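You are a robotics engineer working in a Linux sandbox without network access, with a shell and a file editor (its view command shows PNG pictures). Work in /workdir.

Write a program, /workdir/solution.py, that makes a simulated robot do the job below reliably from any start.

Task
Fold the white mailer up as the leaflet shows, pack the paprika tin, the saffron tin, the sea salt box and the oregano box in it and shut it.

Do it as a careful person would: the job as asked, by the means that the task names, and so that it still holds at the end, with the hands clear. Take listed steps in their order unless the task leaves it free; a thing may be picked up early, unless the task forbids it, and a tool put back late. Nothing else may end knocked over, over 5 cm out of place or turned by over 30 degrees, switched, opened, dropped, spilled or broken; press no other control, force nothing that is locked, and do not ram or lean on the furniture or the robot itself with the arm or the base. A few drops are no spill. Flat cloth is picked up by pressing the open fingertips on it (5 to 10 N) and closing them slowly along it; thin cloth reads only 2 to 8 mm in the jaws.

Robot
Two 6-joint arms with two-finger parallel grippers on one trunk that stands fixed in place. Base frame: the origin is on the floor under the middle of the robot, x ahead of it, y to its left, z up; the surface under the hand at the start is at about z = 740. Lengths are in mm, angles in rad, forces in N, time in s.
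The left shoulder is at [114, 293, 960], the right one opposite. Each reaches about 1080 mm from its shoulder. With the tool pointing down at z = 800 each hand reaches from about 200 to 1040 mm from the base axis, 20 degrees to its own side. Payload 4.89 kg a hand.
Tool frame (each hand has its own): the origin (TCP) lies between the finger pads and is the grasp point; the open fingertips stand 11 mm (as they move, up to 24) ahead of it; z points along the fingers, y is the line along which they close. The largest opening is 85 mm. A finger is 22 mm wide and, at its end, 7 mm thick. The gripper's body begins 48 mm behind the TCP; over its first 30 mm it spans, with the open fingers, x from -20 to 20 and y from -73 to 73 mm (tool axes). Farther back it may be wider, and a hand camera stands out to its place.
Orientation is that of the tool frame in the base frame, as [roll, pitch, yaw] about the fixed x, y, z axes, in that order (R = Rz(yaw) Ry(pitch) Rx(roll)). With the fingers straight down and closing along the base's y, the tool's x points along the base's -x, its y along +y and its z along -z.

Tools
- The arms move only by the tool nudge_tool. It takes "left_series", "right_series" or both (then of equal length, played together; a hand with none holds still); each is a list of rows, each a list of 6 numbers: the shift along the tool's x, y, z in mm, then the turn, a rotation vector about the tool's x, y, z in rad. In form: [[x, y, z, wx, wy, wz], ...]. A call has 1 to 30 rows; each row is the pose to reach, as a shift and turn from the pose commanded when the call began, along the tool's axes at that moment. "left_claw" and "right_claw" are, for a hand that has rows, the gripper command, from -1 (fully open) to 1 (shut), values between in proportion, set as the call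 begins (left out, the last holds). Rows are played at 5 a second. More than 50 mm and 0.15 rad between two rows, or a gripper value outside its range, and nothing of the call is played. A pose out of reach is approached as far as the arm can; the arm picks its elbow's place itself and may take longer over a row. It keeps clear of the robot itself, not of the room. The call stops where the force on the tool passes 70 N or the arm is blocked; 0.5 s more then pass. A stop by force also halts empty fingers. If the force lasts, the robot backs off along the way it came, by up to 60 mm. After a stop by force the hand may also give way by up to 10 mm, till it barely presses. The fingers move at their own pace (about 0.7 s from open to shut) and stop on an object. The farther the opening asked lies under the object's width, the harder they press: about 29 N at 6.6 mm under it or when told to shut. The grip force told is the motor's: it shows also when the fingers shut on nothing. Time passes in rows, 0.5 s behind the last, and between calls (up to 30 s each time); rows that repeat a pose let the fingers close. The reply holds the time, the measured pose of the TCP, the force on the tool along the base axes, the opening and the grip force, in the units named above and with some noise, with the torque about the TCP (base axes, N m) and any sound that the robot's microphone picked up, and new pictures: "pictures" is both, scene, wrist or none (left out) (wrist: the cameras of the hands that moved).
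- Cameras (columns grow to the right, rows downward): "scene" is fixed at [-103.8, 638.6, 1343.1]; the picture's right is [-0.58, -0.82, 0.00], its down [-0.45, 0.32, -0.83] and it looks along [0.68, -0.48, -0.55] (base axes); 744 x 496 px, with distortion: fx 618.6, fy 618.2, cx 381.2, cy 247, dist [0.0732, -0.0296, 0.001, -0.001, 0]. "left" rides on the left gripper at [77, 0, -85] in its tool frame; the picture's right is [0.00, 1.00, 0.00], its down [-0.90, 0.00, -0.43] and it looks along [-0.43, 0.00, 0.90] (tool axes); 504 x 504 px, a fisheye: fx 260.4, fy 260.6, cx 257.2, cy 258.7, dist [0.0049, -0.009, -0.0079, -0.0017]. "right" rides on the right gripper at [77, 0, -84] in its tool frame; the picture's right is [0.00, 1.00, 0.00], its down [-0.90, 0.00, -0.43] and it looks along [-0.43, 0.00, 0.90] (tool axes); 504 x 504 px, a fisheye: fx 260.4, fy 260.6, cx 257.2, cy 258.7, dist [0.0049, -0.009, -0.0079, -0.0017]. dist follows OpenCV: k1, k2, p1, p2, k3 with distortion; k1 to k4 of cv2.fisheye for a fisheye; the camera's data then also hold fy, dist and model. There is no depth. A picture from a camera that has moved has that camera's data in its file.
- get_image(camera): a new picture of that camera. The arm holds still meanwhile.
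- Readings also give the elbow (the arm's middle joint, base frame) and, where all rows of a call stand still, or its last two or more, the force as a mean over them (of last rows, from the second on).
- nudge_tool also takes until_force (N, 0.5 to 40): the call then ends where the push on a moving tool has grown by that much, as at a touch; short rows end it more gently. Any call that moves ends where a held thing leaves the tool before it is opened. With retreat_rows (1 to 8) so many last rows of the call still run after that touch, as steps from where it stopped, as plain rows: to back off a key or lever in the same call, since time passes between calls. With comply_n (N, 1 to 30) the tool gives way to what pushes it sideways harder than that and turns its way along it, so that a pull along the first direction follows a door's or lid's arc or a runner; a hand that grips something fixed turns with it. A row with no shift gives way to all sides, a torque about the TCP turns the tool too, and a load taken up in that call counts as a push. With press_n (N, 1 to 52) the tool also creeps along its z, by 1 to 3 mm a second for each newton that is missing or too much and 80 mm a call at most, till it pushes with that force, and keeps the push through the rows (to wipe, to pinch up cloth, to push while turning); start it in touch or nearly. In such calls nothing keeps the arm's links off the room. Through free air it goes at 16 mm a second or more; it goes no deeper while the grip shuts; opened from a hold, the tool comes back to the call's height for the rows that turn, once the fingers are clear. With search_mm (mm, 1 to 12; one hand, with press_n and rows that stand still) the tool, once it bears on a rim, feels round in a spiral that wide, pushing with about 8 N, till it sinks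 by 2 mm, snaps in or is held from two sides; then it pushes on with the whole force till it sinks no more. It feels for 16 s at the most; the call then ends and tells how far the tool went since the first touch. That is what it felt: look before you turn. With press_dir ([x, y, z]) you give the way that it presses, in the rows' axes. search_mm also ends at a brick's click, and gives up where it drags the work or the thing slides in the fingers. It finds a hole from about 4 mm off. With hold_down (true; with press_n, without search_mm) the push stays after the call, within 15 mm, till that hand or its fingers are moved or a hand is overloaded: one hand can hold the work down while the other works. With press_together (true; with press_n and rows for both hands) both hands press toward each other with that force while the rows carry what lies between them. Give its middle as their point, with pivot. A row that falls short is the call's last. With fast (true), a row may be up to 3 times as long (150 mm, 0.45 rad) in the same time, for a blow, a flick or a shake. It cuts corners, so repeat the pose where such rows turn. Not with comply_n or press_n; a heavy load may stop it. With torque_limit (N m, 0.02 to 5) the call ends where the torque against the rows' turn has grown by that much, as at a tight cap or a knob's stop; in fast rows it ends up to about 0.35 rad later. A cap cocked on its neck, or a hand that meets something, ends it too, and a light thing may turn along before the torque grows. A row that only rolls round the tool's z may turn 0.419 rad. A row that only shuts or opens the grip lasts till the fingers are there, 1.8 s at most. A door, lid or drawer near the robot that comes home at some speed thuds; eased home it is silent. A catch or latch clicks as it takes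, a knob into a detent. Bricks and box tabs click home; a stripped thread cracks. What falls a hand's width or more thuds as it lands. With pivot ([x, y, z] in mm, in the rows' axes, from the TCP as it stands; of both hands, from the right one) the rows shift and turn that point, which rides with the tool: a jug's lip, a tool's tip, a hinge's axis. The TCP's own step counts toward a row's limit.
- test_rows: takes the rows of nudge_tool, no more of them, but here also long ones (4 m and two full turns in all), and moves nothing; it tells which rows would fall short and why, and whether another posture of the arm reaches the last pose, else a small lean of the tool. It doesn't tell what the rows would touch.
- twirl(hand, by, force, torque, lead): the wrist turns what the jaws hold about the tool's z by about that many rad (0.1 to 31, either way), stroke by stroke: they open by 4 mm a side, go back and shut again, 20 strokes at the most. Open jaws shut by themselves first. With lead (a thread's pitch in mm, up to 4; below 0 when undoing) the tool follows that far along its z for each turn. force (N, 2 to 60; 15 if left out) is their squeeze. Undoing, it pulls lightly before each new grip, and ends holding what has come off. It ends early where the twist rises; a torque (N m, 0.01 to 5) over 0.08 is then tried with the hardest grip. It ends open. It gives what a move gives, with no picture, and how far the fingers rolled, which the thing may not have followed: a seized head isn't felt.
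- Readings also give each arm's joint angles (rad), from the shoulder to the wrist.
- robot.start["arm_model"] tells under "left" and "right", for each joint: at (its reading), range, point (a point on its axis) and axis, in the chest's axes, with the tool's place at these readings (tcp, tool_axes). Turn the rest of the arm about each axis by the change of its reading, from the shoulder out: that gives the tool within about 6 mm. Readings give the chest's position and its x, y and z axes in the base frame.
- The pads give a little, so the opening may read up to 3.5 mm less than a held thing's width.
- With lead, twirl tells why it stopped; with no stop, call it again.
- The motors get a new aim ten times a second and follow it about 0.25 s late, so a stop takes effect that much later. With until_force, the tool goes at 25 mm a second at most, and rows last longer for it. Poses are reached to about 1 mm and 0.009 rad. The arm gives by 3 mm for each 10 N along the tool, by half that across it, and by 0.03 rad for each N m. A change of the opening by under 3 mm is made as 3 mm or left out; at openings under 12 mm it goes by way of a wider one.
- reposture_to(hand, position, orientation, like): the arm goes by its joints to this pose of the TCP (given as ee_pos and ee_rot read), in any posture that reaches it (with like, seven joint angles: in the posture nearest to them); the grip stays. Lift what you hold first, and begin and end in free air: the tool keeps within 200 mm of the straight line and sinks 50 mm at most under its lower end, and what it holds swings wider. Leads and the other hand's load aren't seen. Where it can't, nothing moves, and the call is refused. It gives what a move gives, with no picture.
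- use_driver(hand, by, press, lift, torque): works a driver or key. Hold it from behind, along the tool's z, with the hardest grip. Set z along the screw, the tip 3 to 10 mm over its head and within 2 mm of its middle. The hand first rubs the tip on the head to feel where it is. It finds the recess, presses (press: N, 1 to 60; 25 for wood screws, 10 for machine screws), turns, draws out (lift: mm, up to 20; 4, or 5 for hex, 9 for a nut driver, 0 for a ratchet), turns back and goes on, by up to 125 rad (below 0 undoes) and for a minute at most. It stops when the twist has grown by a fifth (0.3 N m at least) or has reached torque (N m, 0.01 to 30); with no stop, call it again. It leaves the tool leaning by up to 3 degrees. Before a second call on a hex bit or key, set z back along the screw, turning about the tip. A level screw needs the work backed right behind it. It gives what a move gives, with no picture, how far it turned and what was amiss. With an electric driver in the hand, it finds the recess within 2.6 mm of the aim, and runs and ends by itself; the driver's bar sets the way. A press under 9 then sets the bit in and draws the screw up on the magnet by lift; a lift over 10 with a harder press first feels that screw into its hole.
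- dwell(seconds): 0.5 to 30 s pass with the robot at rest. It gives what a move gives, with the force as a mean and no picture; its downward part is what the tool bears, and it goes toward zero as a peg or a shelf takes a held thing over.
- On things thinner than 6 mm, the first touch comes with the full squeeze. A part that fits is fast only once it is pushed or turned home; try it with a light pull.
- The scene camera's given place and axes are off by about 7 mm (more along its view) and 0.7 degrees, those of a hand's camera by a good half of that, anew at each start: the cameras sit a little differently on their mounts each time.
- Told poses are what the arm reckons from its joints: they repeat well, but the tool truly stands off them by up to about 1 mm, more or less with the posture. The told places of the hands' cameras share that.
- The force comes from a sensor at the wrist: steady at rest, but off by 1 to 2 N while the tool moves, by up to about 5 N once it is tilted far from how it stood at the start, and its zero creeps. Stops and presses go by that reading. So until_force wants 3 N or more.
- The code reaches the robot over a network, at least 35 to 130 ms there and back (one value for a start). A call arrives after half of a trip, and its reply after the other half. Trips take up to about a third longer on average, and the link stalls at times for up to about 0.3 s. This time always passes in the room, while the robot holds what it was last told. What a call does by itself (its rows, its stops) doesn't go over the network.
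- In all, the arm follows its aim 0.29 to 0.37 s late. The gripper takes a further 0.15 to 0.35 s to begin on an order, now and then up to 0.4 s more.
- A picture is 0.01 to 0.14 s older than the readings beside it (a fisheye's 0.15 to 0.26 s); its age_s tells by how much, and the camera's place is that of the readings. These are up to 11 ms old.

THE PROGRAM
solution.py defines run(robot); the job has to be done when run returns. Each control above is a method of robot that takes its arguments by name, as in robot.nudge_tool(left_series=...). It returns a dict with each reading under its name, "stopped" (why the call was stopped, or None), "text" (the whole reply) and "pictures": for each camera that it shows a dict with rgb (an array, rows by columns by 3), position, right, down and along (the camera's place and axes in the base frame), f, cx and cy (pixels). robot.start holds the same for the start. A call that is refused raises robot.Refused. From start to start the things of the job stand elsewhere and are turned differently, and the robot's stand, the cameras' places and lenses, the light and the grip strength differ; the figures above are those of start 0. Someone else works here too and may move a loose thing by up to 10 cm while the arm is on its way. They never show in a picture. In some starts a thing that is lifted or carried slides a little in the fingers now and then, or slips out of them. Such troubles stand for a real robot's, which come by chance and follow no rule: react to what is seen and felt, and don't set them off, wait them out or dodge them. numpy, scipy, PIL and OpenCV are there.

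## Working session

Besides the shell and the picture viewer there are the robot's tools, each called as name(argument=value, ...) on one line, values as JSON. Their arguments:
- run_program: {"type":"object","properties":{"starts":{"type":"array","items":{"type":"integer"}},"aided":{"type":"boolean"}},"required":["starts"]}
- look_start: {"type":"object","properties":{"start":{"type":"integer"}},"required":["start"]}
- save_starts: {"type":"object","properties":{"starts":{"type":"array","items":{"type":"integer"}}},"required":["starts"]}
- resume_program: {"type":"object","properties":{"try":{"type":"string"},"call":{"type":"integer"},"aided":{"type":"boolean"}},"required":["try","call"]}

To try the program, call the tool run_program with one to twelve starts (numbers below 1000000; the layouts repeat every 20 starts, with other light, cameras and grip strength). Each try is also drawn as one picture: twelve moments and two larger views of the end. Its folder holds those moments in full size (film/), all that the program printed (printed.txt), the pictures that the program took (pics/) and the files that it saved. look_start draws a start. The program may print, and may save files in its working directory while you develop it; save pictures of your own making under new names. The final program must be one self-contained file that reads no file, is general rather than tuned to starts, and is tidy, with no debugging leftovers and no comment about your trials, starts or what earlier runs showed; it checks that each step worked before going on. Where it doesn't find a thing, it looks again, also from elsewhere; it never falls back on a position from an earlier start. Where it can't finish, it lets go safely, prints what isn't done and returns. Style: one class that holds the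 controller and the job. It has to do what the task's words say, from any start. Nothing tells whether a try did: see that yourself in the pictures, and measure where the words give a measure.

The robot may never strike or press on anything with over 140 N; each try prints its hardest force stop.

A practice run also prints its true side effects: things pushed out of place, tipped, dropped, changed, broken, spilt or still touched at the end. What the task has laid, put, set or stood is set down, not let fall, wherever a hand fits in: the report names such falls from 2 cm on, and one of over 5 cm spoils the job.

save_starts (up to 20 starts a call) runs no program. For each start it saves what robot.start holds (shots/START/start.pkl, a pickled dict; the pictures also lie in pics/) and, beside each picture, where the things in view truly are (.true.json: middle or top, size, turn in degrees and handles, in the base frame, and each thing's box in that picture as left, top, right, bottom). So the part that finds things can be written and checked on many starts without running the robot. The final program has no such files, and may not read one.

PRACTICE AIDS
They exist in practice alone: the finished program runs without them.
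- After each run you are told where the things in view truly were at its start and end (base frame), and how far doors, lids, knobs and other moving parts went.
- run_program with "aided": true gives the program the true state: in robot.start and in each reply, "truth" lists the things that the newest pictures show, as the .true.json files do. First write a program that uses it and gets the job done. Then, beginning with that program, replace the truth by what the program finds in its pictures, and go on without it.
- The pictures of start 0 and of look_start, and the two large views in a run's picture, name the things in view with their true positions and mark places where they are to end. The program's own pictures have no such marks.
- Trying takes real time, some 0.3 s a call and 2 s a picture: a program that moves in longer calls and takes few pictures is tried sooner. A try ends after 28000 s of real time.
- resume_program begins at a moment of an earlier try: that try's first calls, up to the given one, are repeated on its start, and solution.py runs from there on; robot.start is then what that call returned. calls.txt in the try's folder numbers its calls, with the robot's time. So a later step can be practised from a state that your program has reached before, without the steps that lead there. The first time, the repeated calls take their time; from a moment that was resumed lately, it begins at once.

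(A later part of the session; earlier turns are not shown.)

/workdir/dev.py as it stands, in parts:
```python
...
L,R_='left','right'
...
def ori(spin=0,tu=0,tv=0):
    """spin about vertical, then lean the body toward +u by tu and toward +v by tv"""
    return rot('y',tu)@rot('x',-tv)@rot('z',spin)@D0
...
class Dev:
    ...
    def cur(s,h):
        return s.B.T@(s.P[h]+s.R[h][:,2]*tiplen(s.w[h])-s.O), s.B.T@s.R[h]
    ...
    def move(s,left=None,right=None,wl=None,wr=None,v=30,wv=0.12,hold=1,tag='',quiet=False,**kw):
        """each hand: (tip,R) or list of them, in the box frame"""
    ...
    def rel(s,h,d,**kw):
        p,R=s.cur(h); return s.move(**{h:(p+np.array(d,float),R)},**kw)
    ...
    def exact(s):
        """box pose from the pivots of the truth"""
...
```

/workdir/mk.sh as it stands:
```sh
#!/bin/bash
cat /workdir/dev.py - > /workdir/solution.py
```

resume_program(try="021_start13", call=55, aided=true)

```text
start 13: the program ran to its end; ended at 247 s after 38 calls; force stops 0; side effects: kit box left front ear is still touched; kit box left back ear is still touched; picture: runs/022_start13/film.png
truly, at the start (base frame, mm): white mailer middle [554.0, 11.0, 741.0], turned -80.0 degrees; paprika tin middle [562.0, 277.0, 749.0], turned 56.0 degrees; white mailer inside top [558.0, 12.0, 743.0], turned -80.0 degrees; saffron tin middle [785.0, -158.0, 748.0], turned -69.0 degrees; sea salt box middle [536.0, -345.0, 749.0], turned -167.0 degrees; oregano box middle [537.0, 426.0, 749.0], turned -129.0 degrees; white mailer left inner wall middle [524.0, 183.0, 741.0], turned to -0.0 degrees (shut 90.0, open 0.0); white mailer left wall top middle [529.0, 154.0, 741.0], turned to -0.0 degrees (shut 90.0, open 0.0); white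 mailer right inner wall middle [585.0, -160.0, 741.0], turned to -0.0 degrees (shut 90.0, open 0.0); white mailer right wall top middle [580.0, -131.0, 741.0], turned to -0.0 degrees (shut 90.0, open 0.0); white mailer left outer wall middle [534.0, 125.0, 741.0], turned to -0.0 degrees (shut 90.0, open 0.0); white mailer left back ear middle [611.0, 130.0, 741.0], turned to 0.0 degrees (shut 90.0, open 0.0); white mailer right back ear middle [648.0, -81.0, 741.0], turned to 0.0 degrees (shut 90.0, open 0.0); white mailer right outer wall middle [574.0, -102.0, 741.0], turned to -0.0 degrees (shut 90.0, open 0.0); white mailer right lid wing middle [724.0, -56.0, 741.0], turned to 0.0 degrees (shut 90.0, open 0.0); white mailer left front ear middle [460.0, 104.0, 741.0], turned to -0.0 degrees (shut 90.0, open 0.0)
truly, at the end (base frame, mm): white mailer middle [558.0, 11.0, 742.0], turned -80.0 degrees; paprika tin middle [562.0, 277.0, 749.0], turned 56.0 degrees; white mailer inside top [562.0, 11.0, 743.0], turned -80.0 degrees; saffron tin middle [785.0, -158.0, 748.0], turned -69.0 degrees; sea salt box middle [536.0, -345.0, 749.0], turned -167.0 degrees; oregano box middle [537.0, 426.0, 749.0], turned -129.0 degrees; white mailer left back ear middle [571.0, 104.0, 765.0], turned to 77.5 degrees (shut 90.0, open 0.0); white mailer left front ear middle [515.0, 94.0, 766.0], turned to 79.2 degrees (shut 90.0, open 0.0); white mailer left outer wall middle [538.0, 124.0, 741.0], turned to 0.2 degrees (shut 90.0, open 0.0); white mailer left lid wing middle [612.0, 118.0, 840.0], turned to -0.0 degrees (shut 90.0, open 0.0); white mailer left wall top middle [533.0, 153.0, 741.0], turned to -0.0 degrees (shut 90.0, open 0.0); white mailer left inner wall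 middle [528.0, 182.0, 742.0], turned to -0.0 degrees (shut 90.0, open 0.0); white mailer back wall middle [608.0, 20.0, 768.0], turned to 92.7 degrees (shut 90.0, open 0.0); white mailer front wall middle [509.0, 2.0, 768.0], turned to 92.7 degrees (shut 90.0, open 0.0); white mailer right lid wing middle [645.0, -71.0, 841.0], turned to 0.0 degrees (shut 90.0, open 0.0); white mailer lid middle [628.0, 23.0, 840.0], turned to -28.5 degrees (shut 90.0, open 0.0)
truly, parts that move: white mailer left inner wall turns from 90 (shut) to 0 (open) degrees: -0 at the start, -0 to -0 on the way, -0 at the end; white mailer left wall top turns from 90 (shut) to 0 (open) degrees: -0 at the start, -0 to -0 on the way, -0 at the end; white mailer right inner wall turns from 90 (shut) to 0 (open) degrees: -0 at the start, -1 to -0 on the way, -0.9 at the end; white mailer right wall top turns from 90 (shut) to 0 (open) degrees: -0 at the start, -0.9 to -0 on the way, -0.6 at the end; white mailer left outer wall turns from 90 (shut) to 0 (open) degrees: -0 at the start, -0 to 0.2 on the way, 0.2 at the end; white mailer left back ear turns from 90 (shut) to 0 (open) degrees: 0 at the start, 0 to 144 on the way, 77.5 at the end; white mailer right back ear turns from 90 (shut) to 0 (open) degrees: 0 at the start, -12 to 143.6 on the way, 77.7 at the end; white mailer right outer wall turns from 90 (shut) to 0 (open) degrees: -0 at the start, -0 to 1 on the way, 0.2 at the end
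   box [557.1  10.2] -80.3 10
Spre    (l -1,-3,29) R 212.9,0.6,0.2 F 6.8,0.6,0.3 w0 | F=75 B=70 RBe=78 box=557,10,-80,0
Spre    (l -1,-3,29) R 212.8,0.8,0.5 F 9.3,-1.1,0.2 w0 | F=75 B=70 RBe=78 box=557,10,-80,0
Sup     (l -1,-3,29) R 183.8,0.4,71.3 F 0.5,-0.1,-0.6 w0 | Ri=-1 Rt=-1 Ro=1 F=75 B=70 RBe=78 box=557,10,-80,0
S90     (l -1,-2,29) R 100.0,1.3,103.4 F 0.3,-0.5,-0.4 w0 | Ro=1 F=75 B=70 RFe=80 RBe=78 box=557,10,-80,0
Sfree   (l -1,-2,29) R 196.5,0.2,107.2 F -0.1,0.2,-0.2 w0 | Ri=-1 F=75 B=70 lid=-29 RFe=80 box=557,10,-80,0
hold    R 34.8,-3.0,5.6 F -0.1,-7.7,25.9 w0 | Ri=-1 Rt=-1 Ro=1 F=75 B=70 lid=-29 RFe=80 RBe=78 box=557,11,-80,0
look scene Li=-0 Ri=-1 Rt=-1 Ro=1 F=75 B=70 lid=-29 RFe=80 RBe=78 Rw=0 [557.0, 11.0, 741.0] -80.0 0
look right Li=-0 Ri=-1 Rt=-1 Ro=1 F=75 B=70 lid=-29 RFe=80 RBe=78 Rw=0 [557.0, 11.0, 741.0] -80.0 0
   box [557.1  10.6] -80.3 10
LBe     L -54.5,22.2,18.8 F 1.7,0.0,1.1 w0 (r -0,-8,31) | Rt=-1 Ro=1 F=75 B=71 RFe=80 LBe=144 RBe=78 box=557,11,-80,0
LBefree L -147.6,34.5,68.3 F 3.0,1.1,0.5 w0 (r 1,-7,30) | Rt=-1 Ro=1 F=75 B=70 RFe=80 LBe=80 RBe=78 box=558,11,-80,0
LFe     L -55.6,-20.6,19.1 F 0.9,1.2,0.7 w0 (r 1,-6,30) | Rt=-1 Ro=1 F=76 B=70 lid=-28 LFe=147 RFe=80 RBe=78 box=558,11,-80,0
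LFefree L -147.2,-33.2,68.5 F 2.3,0.9,0.7 w0 (r -1,-4,30) | Rt=-1 Ro=1 F=75 B=70 LFe=80 RFe=80 LBe=79 RBe=78 box=558,11,-80,0
above   L -89.8,-0.3,62.8 F -0.0,-0.0,-0.0 w60 (r -1,-5,30) | Rt=-1 Ro=1 F=75 B=70 LFe=80 RFe=80 LBe=79 RBe=78 box=558,11,-80,0
touch   L -89.8,-0.2,52.8 F -0.4,-0.3,1.7 w60 (r -2,-4,30) STOP:stopped in row 15 (left hand): the force on the tool changed by as much as was asked; the  | Rt=-1 Ro=1 F=75 B=70 LFe=79 RFe=80 LBe=78 RBe=78 box=558,11,-80,0
draw50  L -90.0,0.6,48.4 F -0.6,0.2,7.2 w49 (r -2,-4,30) | Rt=-1 Ro=1 F=85 B=79 LFe=80 RFe=80 LBe=78 RBe=78 box=558,11,-80,0
draw40  L -89.8,-0.5,45.2 F -0.6,0.1,6.5 w41 (r -2,-4,30) | Rt=-1 Ro=1 F=91 B=87 LFe=80 RFe=80 LBe=78 RBe=78 box=558,11,-80,0
draw30  L -89.6,-0.3,41.2 F -0.6,-0.2,6.4 w30 (r -2,-4,30) | Rt=-1 Ro=1 F=93 B=93 LFe=80 RFe=80 LBe=78 RBe=78 box=558,11,-80,0
draw24  L -89.6,1.6,39.6 F -0.1,0.5,9.7 w25 (r -2,-3,30) | F=91 B=93 LFe=79 RFe=80 LBe=78 RBe=78 box=558,11,-80,0
held    L -89.6,1.8,38.8 F 0.2,0.8,14.5 w25 (r -2,-3,29) | F=92 B=93 LFe=79 RFe=80 LBe=78 RBe=78 box=558,11,-80,0
        (l -0,0,16) R 100.3,-9.2,149.4 F -0.8,-1.6,-0.3 w0 | F=93 B=93 lid=-28 LFe=79 LBe=78 box=558,11,-80,0
   box [558.4  10.9] -80.0 11
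```

```bash
cd /workdir; ./mk.sh <<'EOF'
def run(robot):
    s=Dev(robot); s.exact(); h=R_; V=ori(90)
    for v,tag in ((0,'tab'),):
        s.move(right=[([222,v,40],V),([222,v,5],V)],hold=2,quiet=True)
        s.rel(h,[0,0,-8],v=0.7,until_force=3,tag='table')
        s.rel(h,[0,0,.6],hold=2,tag='up')
        s.rel(h,[-11.5,0,0],v=3,hold=2,tag='pre',pictures='wrist')
        for i in range(7): s.rel(h,[-.1,0,1],hold=2,tag='step',pictures='wrist')
        s.rel(h,[15,0,20],hold=0,quiet=True)
EOF
```

```text
(no output)
```

resume_program(try="021_start13", call=55, aided=true)

```text
start 13: the program ran to its end; ended at 174 s after 12 calls; force stops 0; side effects: kit box is still touched; picture: runs/023_start13/film.png
truly, at the start (base frame, mm): white mailer middle [554.0, 11.0, 741.0], turned -80.0 degrees; paprika tin middle [562.0, 277.0, 749.0], turned 56.0 degrees; white mailer inside top [558.0, 12.0, 743.0], turned -80.0 degrees; saffron tin middle [785.0, -158.0, 748.0], turned -69.0 degrees; sea salt box middle [536.0, -345.0, 749.0], turned -167.0 degrees; oregano box middle [537.0, 426.0, 749.0], turned -129.0 degrees; white mailer left inner wall middle [524.0, 183.0, 741.0], turned to -0.0 degrees (shut 90.0, open 0.0); white mailer left wall top middle [529.0, 154.0, 741.0], turned to -0.0 degrees (shut 90.0, open 0.0); white mailer right inner wall middle [585.0, -160.0, 741.0], turned to -0.0 degrees (shut 90.0, open 0.0); white mailer right wall top middle [580.0, -131.0, 741.0], turned to -0.0 degrees (shut 90.0, open 0.0); white mailer left outer wall middle [534.0, 125.0, 741.0], turned to -0.0 degrees (shut 90.0, open 0.0); white mailer left back ear middle [611.0, 130.0, 741.0], turned to 0.0 degrees (shut 90.0,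 open 0.0); white mailer right back ear middle [648.0, -81.0, 741.0], turned to 0.0 degrees (shut 90.0, open 0.0); white mailer right outer wall middle [574.0, -102.0, 741.0], turned to -0.0 degrees (shut 90.0, open 0.0); white mailer right lid wing middle [724.0, -56.0, 741.0], turned to 0.0 degrees (shut 90.0, open 0.0); white mailer left front ear middle [460.0, 104.0, 741.0], turned to -0.0 degrees (shut 90.0, open 0.0)
truly, at the end (base frame, mm): white mailer middle [557.0, 10.0, 741.0], turned -80.0 degrees; white mailer inside top [561.0, 11.0, 743.0], turned -80.0 degrees; saffron tin middle [785.0, -158.0, 748.0], turned -69.0 degrees; sea salt box middle [536.0, -345.0, 749.0], turned -167.0 degrees; white mailer front wall middle [500.0, 1.0, 767.0], turned to 75.1 degrees (shut 90.0, open 0.0); white mailer right inner wall middle [586.0, -161.0, 744.0], turned to 1.2 degrees (shut 90.0, open 0.0); white mailer back wall middle [617.0, 21.0, 766.0], turned to 69.6 degrees (shut 90.0, open 0.0); white mailer left outer wall middle [538.0, 124.0, 742.0], turned to 0.1 degrees (shut 90.0, open 0.0); white mailer left front ear middle [482.0, 107.0, 766.0], turned to 0.0 degrees (shut 90.0, open 0.0); white mailer left back ear middle [599.0, 126.0, 765.0], turned to 0.1 degrees (shut 90.0, open 0.0); white mailer right wall top middle [582.0, -132.0, 742.0], turned to 1.2 degrees (shut 90.0, open 0.0); white mailer left wall top middle [533.0, 153.0, 742.0], turned to -0.0 degrees (shut 90.0, open 0.0); white mailer right outer wall middle [577.0, -103.0, 742.0], turned to 0.7 degrees (shut 90.0, open 0.0); white mailer lid middle [664.0, 28.0, 824.0], turned to -28.6 degrees (shut 90.0, open 0.0); white mailer left inner wall middle [528.0, 182.0, 742.0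], turned to -0.0 degrees (shut 90.0, open 0.0); white mailer right front ear middle [536.0, -83.0, 771.0], turned to 80.0 degrees (shut 90.0, open 0.0)
truly, parts that move: white mailer left inner wall turns from 90 (shut) to 0 (open) degrees: -0 at the start, -0 to -0 on the way, -0 at the end; white mailer left wall top turns from 90 (shut) to 0 (open) degrees: -0 at the start, -0 to -0 on the way, -0 at the end; white mailer right inner wall turns from 90 (shut) to 0 (open) degrees: -0 at the start, -0 to 2 on the way, 1.2 at the end; white mailer right wall top turns from 90 (shut) to 0 (open) degrees: -0 at the start, -0 to 2.2 on the way, 1.2 at the end; white mailer left outer wall turns from 90 (shut) to 0 (open) degrees: -0 at the start, -0 to 0.1 on the way, 0.1 at the end; white mailer left back ear turns from 90 (shut) to 0 (open) degrees: 0 at the start, 0 to 0.1 on the way, 0.1 at the end; white mailer right back ear turns from 90 (shut) to 0 (open) degrees: 0 at the start, 0 to 77.8 on the way, 77.7 at the end; white mailer right outer wall turns from 90 (shut) to 0 (open) degrees: -0 at the start, -0 to 1.3 on the way, 0.7 at the end
   box [557.1  10.2] -80.3 10
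table   (l -1,-3,29) R 221.9,0.5,-0.0 F -0.6,-0.3,0.8 w0 STOP:stopped in row 10 (right hand): the force on the tool changed by as much as was asked; the | F=75 B=70 lid=-29 box=557,10,-80,0
up      (l -1,-3,29) R 221.9,0.1,0.4 F -0.0,0.2,-0.0 w0 | F=75 B=70 lid=-29 box=557,10,-80,0
pre     (l -1,-3,29) R 212.9,0.5,0.6 F 7.5,-2.1,1.2 w0 | F=75 B=70 RBe=78 box=557,10,-80,0
step    (l -1,-3,29) R 212.8,0.5,1.1 F 7.2,0.5,0.7 w0 | F=75 B=70 RBe=78 box=557,10,-80,0
step    (l -1,-3,29) R 212.9,0.7,2.4 F 7.2,-0.1,0.3 w0 | Ro=1 F=75 B=70 RBe=78 box=557,10,-80,0
step    (l -1,-3,29) R 212.6,0.6,3.3 F 7.2,-0.2,0.2 w0 | Ri=0 Rt=1 Ro=1 F=75 B=70 RBe=78 box=557,10,-80,0
step    (l -1,-3,29) R 212.8,0.6,4.9 F 7.0,-0.2,0.0 w0 | Ri=1 Rt=1 Ro=1 F=75 B=70 RBe=78 box=557,10,-80,0
step    (l -1,-2,29) R 212.7,0.6,5.4 F 7.2,-0.1,-0.1 w0 | Ri=1 Rt=1 Ro=1 F=75 B=70 RBe=78 box=557,10,-80,0
step    (l -2,-2,29) R 212.4,0.6,6.5 F 7.2,0.3,0.1 w0 | Ri=2 Rt=2 Ro=1 F=75 B=70 RBe=78 box=557,10,-80,0
step    (l -2,-2,29) R 212.3,0.5,7.4 F 6.9,0.2,0.3 w0 | Ri=2 Rt=2 Ro=1 F=75 B=70 RBe=78 box=557,10,-80,0
```

```bash
cd /workdir; ./mk.sh <<'EOF'
def run(robot):
    s=Dev(robot); s.exact(); h=R_; V=ori(90); r=111
    s.move(right=[([222,0,40],V),([222,0,5],V)],hold=2,quiet=True)
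    s.rel(h,[0,0,-8],v=0.7,until_force=3,tag='table')
    s.rel(h,[0,0,.6],hold=2,tag='up')
    s.rel(h,[-12,0,0],v=3,hold=2,tag='pre',pictures='wrist'); p=s.cur(h)[0]
    at=lambda z:(p+[r*(np.cos(z/r)-1),0,r*np.sin(z/r)],V)
    for zs in ((1,2.5,4.5),(7,10),(14,),(20,),(26,),(32,38),(44,50),(56,62,68)):
        s.move(right=[at(z) for z in zs],hold=2,tag='step',pictures='wrist')
EOF
```

```text
(no output)
```

resume_program(try="021_start13", call=55, aided=true)

```text
start 13: the program ran to its end; ended at 175 s after 12 calls; force stops 0; side effects: kit box is still touched; picture: runs/024_start13/film.png
truly, at the start (base frame, mm): white mailer middle [554.0, 11.0, 741.0], turned -80.0 degrees; paprika tin middle [562.0, 277.0, 749.0], turned 56.0 degrees; white mailer inside top [558.0, 12.0, 743.0], turned -80.0 degrees; saffron tin middle [785.0, -158.0, 748.0], turned -69.0 degrees; sea salt box middle [536.0, -345.0, 749.0], turned -167.0 degrees; oregano box middle [537.0, 426.0, 749.0], turned -129.0 degrees; white mailer left inner wall middle [524.0, 183.0, 741.0], turned to -0.0 degrees (shut 90.0, open 0.0); white mailer left wall top middle [529.0, 154.0, 741.0], turned to -0.0 degrees (shut 90.0, open 0.0); white mailer right inner wall middle [585.0, -160.0, 741.0], turned to -0.0 degrees (shut 90.0, open 0.0); white mailer right wall top middle [580.0, -131.0, 741.0], turned to -0.0 degrees (shut 90.0, open 0.0); white mailer left outer wall middle [534.0, 125.0, 741.0], turned to -0.0 degrees (shut 90.0, open 0.0); white mailer left back ear middle [611.0, 130.0, 741.0], turned to 0.0 degrees (shut 90.0, open 0.0); white mailer right back ear middle [648.0, -81.0, 741.0], turned to 0.0 degrees (shut 90.0, open 0.0);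 white mailer right outer wall middle [574.0, -102.0, 741.0], turned to -0.0 degrees (shut 90.0, open 0.0); white mailer right lid wing middle [724.0, -56.0, 741.0], turned to 0.0 degrees (shut 90.0, open 0.0); white mailer left front ear middle [460.0, 104.0, 741.0], turned to -0.0 degrees (shut 90.0, open 0.0)
truly, at the end (base frame, mm): white mailer middle [558.0, 10.0, 741.0], turned -80.0 degrees; paprika tin middle [562.0, 277.0, 749.0], turned 56.0 degrees; white mailer inside top [562.0, 11.0, 743.0], turned -80.0 degrees; saffron tin middle [785.0, -158.0, 748.0], turned -69.0 degrees; sea salt box middle [536.0, -345.0, 749.0], turned -167.0 degrees; oregano box middle [537.0, 426.0, 749.0], turned -129.0 degrees; white mailer front wall middle [500.0, 1.0, 767.0], turned to 75.1 degrees (shut 90.0, open 0.0); white mailer back wall middle [617.0, 21.0, 766.0], turned to 69.6 degrees (shut 90.0, open 0.0); white mailer left outer wall middle [538.0, 124.0, 742.0], turned to 0.1 degrees (shut 90.0, open 0.0); white mailer left front ear middle [482.0, 106.0, 766.0], turned to 0.0 degrees (shut 90.0, open 0.0); white mailer right inner wall middle [587.0, -161.0, 742.0], turned to -0.8 degrees (shut 90.0, open 0.0); white mailer left back ear middle [599.0, 126.0, 765.0], turned to 0.1 degrees (shut 90.0, open 0.0); white mailer right wall top middle [582.0, -132.0, 742.0], turned to -0.7 degrees (shut 90.0, open 0.0); white mailer left wall top middle [533.0, 153.0, 742.0], turned to -0.0 degrees (shut 90.0, open 0.0); white mailer right outer wall middle [577.0, -103.0, 742.0], turned to 0.8 degrees (shut 90.0, open 0.0); white mailer right back ear middle [612.0, -71.0, 773.0], turned to 77.7 degrees (shut 90.0, open 0.0)
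truly, parts that move: white mailer left inner wall turns from 90 (shut) to 0 (open) degrees: -0 at the start, -0 to -0 on the way, -0 at the end; white mailer left wall top turns from 90 (shut) to 0 (open) degrees: -0 at the start, -0 to -0 on the way, -0 at the end; white mailer right inner wall turns from 90 (shut) to 0 (open) degrees: -0 at the start, -0.8 to 9.5 on the way, -0.8 at the end; white mailer right wall top turns from 90 (shut) to 0 (open) degrees: -0 at the start, -0.7 to 10.2 on the way, -0.7 at the end; white mailer left outer wall turns from 90 (shut) to 0 (open) degrees: -0 at the start, -0 to 0.1 on the way, 0.1 at the end; white mailer left back ear turns from 90 (shut) to 0 (open) degrees: 0 at the start, 0 to 0.1 on the way, 0.1 at the end; white mailer right back ear turns from 90 (shut) to 0 (open) degrees: 0 at the start, 0 to 77.8 on the way, 77.7 at the end; white mailer right outer wall turns from 90 (shut) to 0 (open) degrees: -0 at the start, -0 to 9.5 on the way, 0.8 at the end
   box [557.1  10.2] -80.3 10
table   (l -1,-3,29) R 221.9,0.5,-0.0 F -0.6,-0.3,0.8 w0 STOP:stopped in row 10 (right hand): the force on the tool changed by as much as was asked; the | F=75 B=70 lid=-29 box=557,10,-80,0
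up      (l -1,-3,29) R 221.9,0.1,0.4 F -0.0,0.2,-0.0 w0 | F=75 B=70 lid=-29 box=557,10,-80,0
pre     (l -1,-3,29) R 212.9,0.3,0.5 F 8.2,-0.5,1.0 w0 | F=75 B=70 RBe=78 box=557,10,-80,0
step    (l -1,-3,29) R 212.6,0.3,4.7 F 8.7,-1.0,0.3 w0 | Ri=2 Rt=2 F=75 B=70 RBe=78 box=557,10,-80,0
step    (l -1,-3,29) R 211.8,0.6,10.3 F 7.9,-1.3,0.5 w0 | Ri=4 Rt=5 Ro=1 F=75 B=70 RBe=78 box=557,10,-80,0
step    (l -1,-3,29) R 211.3,0.7,14.6 F 6.5,-0.4,0.2 w0 | Ri=5 Rt=5 Ro=2 F=75 B=70 RBe=78 box=557,10,-80,0
step    (l -1,-2,29) R 210.1,1.0,20.6 F 5.8,-1.8,0.6 w0 | Ri=7 Rt=7 Ro=3 F=75 B=70 RBe=78 box=557,10,-80,0
step    (l -1,-2,29) R 208.5,0.9,26.7 F 5.1,-1.5,0.8 w0 | Ri=8 Rt=9 Ro=5 F=75 B=70 RBe=78 box=558,10,-80,0
step    (l -2,-2,29) R 204.7,0.8,38.1 F 3.6,0.4,0.8 w0 | Ri=10 Rt=10 Ro=10 F=75 B=70 RBe=78 box=558,10,-80,0
step    (l -1,-2,29) R 199.0,0.2,48.8 F 0.4,-0.7,-0.1 w0 | Ri=-1 Rt=-1 Ro=1 F=75 B=70 RBe=78 box=558,10,-80,0
step    (l -1,-2,29) R 189.7,0.6,64.1 F 0.4,-0.2,-0.3 w0 | Ri=-1 Rt=-1 Ro=1 F=75 B=70 RBe=78 box=558,10,-80,0
```

```bash
cd /workdir && ls && cat dev.py && cat mk.sh && cat geo.py
```

```text
cam.py
dev.py
fit0.py
geo.py
mk.sh
mont.py
pics
runs
shots
solution.py
start0
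v
import numpy as np, cv2, os, sys, json
from scipy.spatial.transform import Rotation as Rot
L,R_='left','right'
rad=np.radians
def frame(z, y):
    z=np.array(z,float); z/=np.linalg.norm(z); y=np.array(y,float); y=y-z*(y@z); y/=np.linalg.norm(y)
    return np.column_stack([np.cross(y,z),y,z])
def rot(axis,deg):
    a=np.zeros(3); a['xyz'.index(axis)]=rad(deg); return Rot.from_rotvec(a).as_matrix()
def tiplen(w): return 11+np.sqrt(57.5**2-(w/2-5.7)**2)-44.1
def claw(w): return float(np.clip(1-2*w/85,-1,1))
# tool down in the box frame: camera on the -v side, fingers close along u
D0=frame([0,0,-1],[-1,0,0])
def ori(spin=0,tu=0,tv=0):
    """spin about vertical, then lean the body toward +u by tu and toward +v by tv"""
    return rot('y',tu)@rot('x',-tv)@rot('z',spin)@D0
SH={'left inner wall':'Li','left wall top':'Lt','left outer wall':'Lo','right inner wall':'Ri','right wall top':'Rt','right outer wall':'Ro','front wall':'F','back wall':'B','lid':'lid','tuck flap':'tuck','left front ear':'LFe','right front ear':'RFe','left back ear':'LBe','right back ear':'RBe','left lid wing':'Lw','right lid wing':'Rw'}
class Dev:
    def __init__(s, robot):
        s.r=robot; s.last=robot.start; s.P={}; s.R={}; s.w={}
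        for h in (L,R_): s.sync(h); s.w[h]=s.last[h+'_width']
        s.ang={}; s.z0=740.; s.tb=None
        s.note(s.last); s.setbox()
    def sync(s,h):
        s.P[h]=np.array(s.last[h+'_ee_pos'],float); s.R[h]=Rot.from_euler('xyz',s.last[h+'_ee_rot']).as_matrix()
    def note(s,rep):
        s.last=rep; t=rep.get('truth'); s.fresh={}
        if not t: return
        th=t['things'] if isinstance(t,dict) else t
        s.T={x['name']:x for x in th}
        for x in th:
            n=x['name'].replace('white mailer ','')
            if n in SH: s.ang[SH[n]]=x['now']; s.fresh[SH[n]]=x['now']
            if x['name']=='white mailer': s.tb=x
    def setbox(s,c=None,yaw=None):
        if c is None:
            if s.tb is None: return
            c=s.tb['centre']; yaw=s.tb['yaw']
        s.O=np.array([c[0],c[1],s.z0]); s.B=rot('z',yaw)
    def tip(s,h):
        p=np.array(s.last[h+'_ee_pos']); R=Rot.from_euler('xyz',s.last[h+'_ee_rot']).as_matrix()
        return s.B.T@(p+R[:,2]*tiplen(s.last[h+'_width'])-s.O)
    def cur(s,h):
        return s.B.T@(s.P[h]+s.R[h][:,2]*tiplen(s.w[h])-s.O), s.B.T@s.R[h]
    def show(s,tag=''):
        o=f"{tag:7s}"
        for h in (L,R_):
            f=s.last.get(h+'_mean force',s.last[h+'_force']); j=lambda x:','.join(f'{k:.1f}' for k in x)
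            if h in s.moved: o+=f" {h[0].upper()} {j(s.tip(h))} F {j(s.B.T@f)} w{s.last[h+'_width']:.0f}"
            elif np.linalg.norm(f)>4: o+=f" ({h[0]} {','.join(f'{k:.0f}' for k in s.B.T@f)})"
        if s.last.get('stopped'): o+=' STOP:'+str(s.last['stopped'])[:90]
        for l in s.last['text'].split('\n'):
            if not l.startswith(('stopped in','left_','right_','time_s','chest','left joints','right joints','stops so far')): o+=' |'+l[:200]
        if s.fresh: o+=' | '+' '.join(f'{k}={s.fresh[k]:.0f}' for k in SH.values() if k in s.fresh and abs(s.fresh[k])>=0.5)+" box=%d,%d,%d,%d"%(*s.tb['centre'][:2],s.tb['yaw'],s.tb['tilt'])
        print(o)
    def move(s,left=None,right=None,wl=None,wr=None,v=30,wv=0.12,hold=1,tag='',quiet=False,**kw):
        """each hand: (tip,R) or list of them, in the box frame"""
        W={}
        for h,way,w in ((L,left,wl),(R_,right,wr)):
            if w is not None:
                if way is None: 
                    p=s.B.T@(s.P[h]+s.R[h][:,2]*tiplen(w)-s.O); way=(p,s.B.T@s.R[h])
                s.w[h]=w; kw[h+'_claw']=claw(w)
            if way is None: continue
            if isinstance(way,tuple): way=[way]
            W[h]=[(s.P[h],s.R[h])]+[(s.O+s.B@(np.array(p,float)-R[:,2]*tiplen(s.w[h])),s.B@R) for p,R in way]
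        m=max(len(x) for x in W.values()); s.moved=list(W)
        for h in W: W[h]+= [W[h][-1]]*(m-len(W[h]))
        rows={h:[] for h in W}
        for i in range(m-1):
            n=1; seg={}
            for h in W:
                (p0,R0),(p1,R1)=W[h][i],W[h][i+1]; w=Rot.from_matrix(R0.T@R1).as_rotvec(); seg[h]=(p0,R0,p1-p0,w)
                n=max(n,int(np.ceil(max(np.linalg.norm(p1-p0)/v,np.linalg.norm(w)/wv))))
            for h,(p0,R0,d,w) in seg.items():
                for k in range(1,n+1): rows[h].append((p0+d*k/n,R0@Rot.from_rotvec(w*k/n).as_matrix()))
        for h in rows: rows[h]+=[rows[h][-1]]*hold
        N=len(next(iter(rows.values()))); pics=kw.pop('pictures',None)
        for a in range(0,N,30):
            args=dict(kw)
            for h in rows:
                args[h+'_series']=[[float(x) for x in np.r_[s.R[h].T@(p-s.P[h]),Rot.from_matrix(s.R[h].T@R).as_rotvec()]] for p,R in rows[h][a:a+30]]
            if pics and a+30>=N: args['pictures']=pics
            s.note(s.r.nudge_tool(**args))
            for h in rows:
                old=(s.P[h],s.R[h]); s.P[h],s.R[h]=rows[h][a:a+30][-1]
                if s.last['stopped'] or 'press_n' in kw or 'comply_n' in kw: s.sync(h)
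            if s.last['stopped']: break
        if not quiet: s.show(tag)
        return s.last
    def rel(s,h,d,**kw):
        p,R=s.cur(h); return s.move(**{h:(p+np.array(d,float),R)},**kw)
    def look(s,*cams,tag='look'):
        out=[]
        for c in cams:
            rep=s.r.get_image(camera=c); keep=s.last; s.note(rep); out.append(rep)
            if 'left_ee_pos' not in rep: s.last=keep
            print(tag,c,' '.join(f'{k}={s.fresh[k]:.0f}' for k in SH.values() if k in s.fresh), s.tb['centre'],s.tb['yaw'],s.tb['tilt'])
        return out
    def press(s,h,n,d=(0,0,-1),way=None,hold=4,**kw):
        p,R=s.cur(h)
        return s.move(**{h:way if way is not None else (p,R)},hold=hold,press_n=n,press_dir=[float(x) for x in R.T@np.array(d,float)],**kw)
    def release(s,h,up=25,d=None,**kw):
        s.rel(h,[0,0,up] if d is None else d,v=10,hold=2,quiet=True,**kw); s.sync(h)
    def hold(s,h,p,R,n,z=14):
        s.move(**{h:[(np.r_[p[:2],z+10],R),(np.r_[p[:2],z],R)]},hold=1,quiet=True)
        s.rel(h,[0,0,-z-4],v=1.5,until_force=4,quiet=True)
        s.press(h,n,hold_down=True,hold=8,tag='hold')
    def exact(s):
        """box pose from the pivots of the truth"""
        A=[(0,0)];Bq=[s.tb['centre'][:2]]
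        for n,k in SH.items():
            if 'white mailer '+n not in s.T: continue
            par,p,d=HINGE[k]; p=np.array([*p,1.35])
            if k[1:] in('Fe','Be'): p[1]=78.4*(1 if k[1]=='B' else -1)
            if k[1:]=='w': p[1]=152
            if par is not None and par not in s.fresh: continue
            Q,t=panel(par,s.ang); A.append((Q@p+t)[:2]); Bq.append(s.T['white mailer '+n]['pivot'][:2])
        A=np.array(A,float);Bq=np.array(Bq,float); a=A-A.mean(0); b=Bq-Bq.mean(0); y0=rad(s.tb['yaw'])
        H=a.T@b+1e4*np.array([[np.cos(y0),np.sin(y0)],[0,0]]); y=np.arctan2(H[0,1]-H[1,0],H[0,0]+H[1,1])
        c=Bq.mean(0)-rot('z',np.degrees(y))[:2,:2]@A.mean(0); s.setbox(c,np.degrees(y)); print('   box',np.round(c,1),round(np.degrees(y),1),len(A))
    def F(s,h): return s.B.T@np.array(s.last.get(h+'_mean force',s.last[h+'_force']))
    def lift(s,h,piv,d,r,N,top,low=11,again=0,sag=0,a1=50,tag=''):
        """friction-lift a flat panel and fold it to top: piv on its hinge, d outward"""
        d=np.r_[d,0.]; piv=np.r_[piv,0.]; V=ori(np.degrees(np.arctan2(d[0],-d[1]))); Z=np.array([0,0,1.])
        p=piv+d*(r+11+6)
        s.move(**{h:[(p+Z*40,V),(p+Z*5,V)]},hold=2,quiet=True,**{'w'+h[0]:0}); f0=s.F(h)
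        s.rel(h,[0,0,-8],v=0.7,until_force=3,quiet=True)
        p0=s.cur(h)[0]-d*6+Z*0.6; pre=N*0.3
        s.move(**{h:[(p0+d*5,V),(p0-d*pre,V)]},v=3,hold=2,tag=tag+'pre')
        for i in range(4):
            f=s.F(h)-f0
            if -1.5<f@d-N<2.5 and f[2]<3.5: break
            k=np.clip((N-f@d)*0.35,-3,3); up=max(0,f[2]-.5)*.2; pre+=k; s.rel(h,-d*k+Z*up,v=2,hold=2,tag=tag+'pre')
        e=(s.tip(h)-p0)@d; p0=p0+d*e; pre+=e; piv=p0-d*(r+11)
        def at(a,pre,low):
            c,n=np.cos(rad(a)),np.sin(rad(a))
            if a<=90: return (piv+d*(11+(r-pre)*c+1.35*n)+Z*max(0,(r-pre)*n-low),V)
            return (piv+d*(11+(r-low)*c+1.35*n)+Z*((r-low)*n-2.7*c),V)
        def go(a,b,f,**kw): s.move(**{h:[f(x) for x in np.linspace(a,b,int(abs(a-b)/6)+2)[1:]]},pictures='wrist',tag=f'{tag}{b:.0f}',**kw)
        s.move(**{h:[at(a,pre+sag*min(1,a/15),0) for a in np.r_[np.degrees(np.array([1,2.5,4.5,7,10])/r),np.arange(np.degrees(14/r),a1,np.degrees(6/r)),a1]]},pictures='wrist',tag=tag+'up',hold=2)
        s.move(**{h:[(p0+d*4+Z*r*.55,V),(p0+d*4+Z*3,V)]},hold=0,quiet=True)
        f=lambda a:at(a,np.interp(a,[50,85],[2,0]),low)
        go(12 if r<80 else 6,90,f)
        if top>90: go(90,top,f,hold=20 if again else 2)
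        for i in range(again): go(top,95,f,quiet=True); go(95,top,f,hold=20)
        go(top,0.58*top-15,f,quiet=True); s.rel(h,d*8+Z*50,pictures='wrist',tag=tag+'free')
    def ear(s,h,n,top=152):
        sg=1 if n[0]=='R' else -1; W=n[1]; sv=1 if W=='B' else -1; A0=s.ang[W]
        def at(e,gap=0):
            R=ori(0,sg*np.interp(e,[0,150],[45,25]),np.interp(e,[20,110],[0,-18*(sv>0)]))
            P,Q=on(n,[sg*np.interp(e,[0,80,152],[119,111,126]),sv*np.interp(e,[0,80],[71,67]),0],np.eye(3),**{W:np.interp(e,[0,60],[A0,86]),n:e}); m=-Q[:,2]
            return (P+m*(gap+11*abs(m@R[:,0])+7*abs(m@R[:,1])),R)
        p,R=at(0,14)
        s.move(**{h:[(p+[sg*45,0,60],R),(p+[sg*25,0,0],R),(p,R)]},quiet=True,**{'w'+h[0]:0})
        s.move(**{h:[at(e) for e in np.linspace(0,top,16)]},hold=8,pictures='wrist',tag=n)
        s.move(**{h:[at(e,min(8,top-e)) for e in np.arange(top-10,69,-10)]+[(at(70,8)[0]+[sg*35,0,50],at(70)[1])]},pictures='wrist',tag=n+'free')
    def crank(s):
        g=rad(40); z=-np.array([np.cos(g),np.sin(g),0]); R=frame(z,[0,0,1]); tip=np.array([106,76,1.35])
        s.move(right=on('RBe',tip-z*50,R,RBe=67),wr=22,quiet=True)
        s.move(right=on('RBe',tip,R,RBe=67),v=12,quiet=True)
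        s.move(right=on('RBe',tip,R,RBe=67),wr=0,hold=5,tag='pinch')
        e=lambda B: np.interp(B,[0,20,90,135],[67,67,0,-12])
        def go(a,b,**kw): s.move(right=[on('RBe',tip,R,B=B,RBe=e(B)) for B in np.linspace(a,b,int(abs(a-b)/6)+2)[1:]],pictures='wrist',tag=f'B{b}',**kw)
        go(0,134,hold=20); go(134,95,quiet=True); go(95,134,hold=20); go(134,82)
        s.move(right=on('RBe',tip,R,B=82,RBe=e(82)),wr=22,hold=4,quiet=True)
        s.move(right=on('RBe',tip-z*60,R,B=82,RBe=e(82)),pictures='both')
    def jaw(s,sg,u,z,lam,w):
        return (np.array([sg*(u-w/2*np.cos(rad(lam))),0,z+w/2*np.sin(rad(lam))]),ori(0,sg*lam,0))
    def draw(s,h,sg):
        """pull both walls upright by the ears of one side"""
        W='w'+h[0]; V=ori(90*sg); u=sg*90
        s.move(**{h:[([u+sg*40,0,110],V),([u,0,90],V)],W:60},quiet=True)
        s.move(**{h:([u,0,63],V)},hold=2,pictures='wrist',tag='above')
        s.rel(h,[0,0,-16],v=1,until_force=4,tag='touch')
        for w in (50,40,30,24):
            s.press(h,7,hold=3,quiet=True); z=s.cur(h)[0][2]
            s.move(**{h:([u,0,z-3.5],V),W:w},hold=3,pictures='wrist',tag=f'draw{w}')
        s.press(h,16,hold_down=True,hold=6,pictures='wrist',tag='held')
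    def side(s,h,sg):
        W='w'+h[0]; J=lambda *a: s.jaw(sg,*a); d=np.array([sg,0,0.])
        def at(o):
            c,n=np.cos(rad(o)),np.sin(rad(o)); r=np.interp(o,[40,90],[92,87])
            return J(88.3+r*c+25,1.35+r*n-41,60,44)
        p,R=at(38)
        s.move(**{h:[(p+[sg*40,0,90],R),(p+[sg*40,0,0],R),(p,R)],W:44},quiet=True)
        s.move(**{h:[at(o) for o in np.linspace(38,90,9)[1:]]},pictures='wrist',tag='o90')
        for a in ((90.3,46,60),(90.3,46,45),(90.3,42,30),(90.3,34,15),(90.3,25,2)):
            s.move(**{h:J(*a,44)},v=6,pictures='wrist',tag=f'roll{a[2]}')
        w0=44
        for w in (34,25,18,13,9):
            s.move(**{h:J(90.3+(w0-w)/2,25,0,w0)},quiet=True,hold=0)
            s.move(**{h:J(90,25,0,w),W:w},hold=3,pictures='wrist',tag=f'w{w}'); w0=w
HINGE={'F':(None,(0,-51.5),(0,-1)),'B':(None,(0,51.5),(0,1)),'lid':('B',(0,104.6),(0,1)),'tuck':('lid',(0,204.2),(0,1))}
for _s,_n in ((1,'R'),(-1,'L')):
    for _k,_p,_u in (('o',None,88.3),('t',_n+'o',141.2),('i',_n+'t',148),('Fe','F',85),('Be','B',85),('w','lid',77)): HINGE[_n+_k]=(_p,(_s*_u,0),(_s,0))
def panel(n,A):
    if n is None: return np.eye(3),np.zeros(3)
    par,p,d=HINGE[n]; R0,t0=panel(par,A); p=np.r_[p,1.35]
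    R=Rot.from_rotvec(np.cross(np.r_[d,0],[0,0,1])*rad(A.get(n,0))).as_matrix()
    return R0@R,t0+R0@(p-R@p)
def on(n,p,R,**A):
    Q,t=panel(n,A); return Q@np.array(p,float)+t,Q@R
#!/bin/bash
cat /workdir/dev.py - > /workdir/solution.py
from dev import *
def boxpts(x,y,s,st=5):
    g=[np.linspace(a,b,max(2,int(abs(b-a)/st)+1)) for a,b in (x,y,s)]
    P=np.stack(np.meshgrid(*g,indexing='ij'),-1); m=np.ones(P.shape[:3],bool); m[1:-1,1:-1,1:-1]=False
    return P[m]*[1,1,-1]
def grip(w):
    """named point clouds, tool axes, origin between the fingertips"""
    o={}; k=tiplen(w)-tiplen(0)   # negative when open
    for sg,n in ((1,'+'),(-1,'-')):
        f=lambda a,b:(sg*(w/2+a),sg*(w/2+b))
        o['pad'+n]=np.vstack([boxpts((-11,11),f(0,7),(0,8),2),boxpts((-11,11),f(0,14),(8,37.5),2.5)])
        o['fol'+n]=np.vstack([boxpts((-13.5,13.5),f(8,20),(30,42),3),boxpts((-13.5,13.5),f(8,30),(42,52),3),boxpts((-19.5,19.5),f(2,14),(47,60),3)])
        a=np.array([w/2+24,47.]); b=np.array([56+11*w/85,92+k]); 
        o['cpl'+n]=np.vstack([boxpts((-13.5,13.5),(sg*(p[0]-6),sg*(p[0]+6)),(p[1]-4,p[1]+6),4) for p in np.linspace(a,b,7)]+[boxpts((-13.5,13.5),(sg*30,sg*b[0]),(b[1],b[1]+12))])
    o['palm']=boxpts((-20,20),(-30,30),(72+k,110+k))
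    t=np.linspace(0,2*np.pi,32)
    o['body']=np.array([[38*np.cos(a),38*np.sin(a),-z] for a in t for z in np.arange(110+k,170,6)])
    o['wrist']=np.array([[46*np.cos(a),46*np.sin(a),-z] for a in t for z in np.arange(170+k,320,8)])
    o['cam']=boxpts((38,97),(-22,22),(96+k,139+k)); o['blk']=boxpts((-55,-30),(-25,25),(94+k,144+k))
    return o
def mir(p): return [(-u,v) for u,v in p]
ear=[(85,54.3),(128,54.3),(132.6,58.5),(132.6,86.9),(107.5,101.2),(85,102.5)]
POLY={None:[(-88.3,-51.5),(88.3,-51.5),(88.3,51.5),(-88.3,51.5)],'F':[(-86,-51.5),(-86,-104.7),(86,-104.7),(86,-51.5)],'B':[(-86,51.5),(-86,104.6),(86,104.6),(86,51.5)],
'lid':[(-78,104.6),(-78,204.2),(78,204.2),(78,104.6)],'tuck':[(-72.7,204.2),(-72.7,234),(-67.5,246.5),(-55,251.7),(55,251.7),(67.5,246.5),(72.7,234),(72.7,204.2)],
'Ro':[(88.3,-53.1),(141.2,-53.1),(141.2,53.1),(88.3,53.1)],'Rt':[(141.2,-51),(148,-49),(148,49),(141.2,51)],
'Ri':[(148,-49),(199.6,-46.1),(199.6,-9.5),(202.3,-9.5),(202.3,9.5),(199.6,9.5),(199.6,46.1),(148,49)],'RBe':ear,'RFe':[(u,-v) for u,v in ear],
'Rw':[(77,107),(100,117.5),(113,132),(121.2,150),(121.2,182.5),(77,197.7)]}
for k in list(POLY):
    if k and k[0]=='R': POLY['L'+k[1:]]=mir(POLY[k])
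def inside(poly,q):
    a=poly; b=np.roll(poly,-1,0); y=q[:,1:2]
    c=((a[:,1]>y)!=(b[:,1]>y))&(q[:,:1]<(b[:,0]-a[:,0])*(y-a[:,1])/(b[:,1]-a[:,1]+1e-12)+a[:,0])
    return c.sum(1)%2==1
def dist(P,n,A):
    Q,t=panel(n,A); q=(P-t)@Q; poly=np.array(POLY[n],float); a=poly; b=np.roll(poly,-1,0); e=b-a
    d=q[:,None,:2]-a; k=np.clip((d*e).sum(-1)/(e*e).sum(-1),0,1); dd=np.linalg.norm(d-k[...,None]*e,axis=-1).min(1)
    dd[inside(poly,q)]=0; h=np.abs(q[:,2]-1.35)-1.35
    return np.where(dd>0,np.hypot(dd,np.maximum(h,0)),h)
def clear(p,R,w,A,skip=(),lim=8):
    out=[]
    for g,P in grip(w).items():
        P=P@R.T+p
        if P[:,2].min()<lim: out.append((round(P[:,2].min(),1),g,'table'))
        for n in POLY:
            if n in skip and g[:3]=='pad': continue
            d=dist(P,n,A).min()
            if d<lim: out.append((round(d,1),g,n))
    return sorted(out,key=lambda x:x[0])
def gap(a,b):
    from scipy.spatial import cKDTree as T
    A,B=[np.vstack(list(grip(w).values()))@R.T+p for p,R,w in (a,b)]
    return round(T(A).query(B)[0].min(),1)
def fmt(c,n=4): return ' '.join(f'{g}/{k}:{d}' for d,g,k in c[:n])
```

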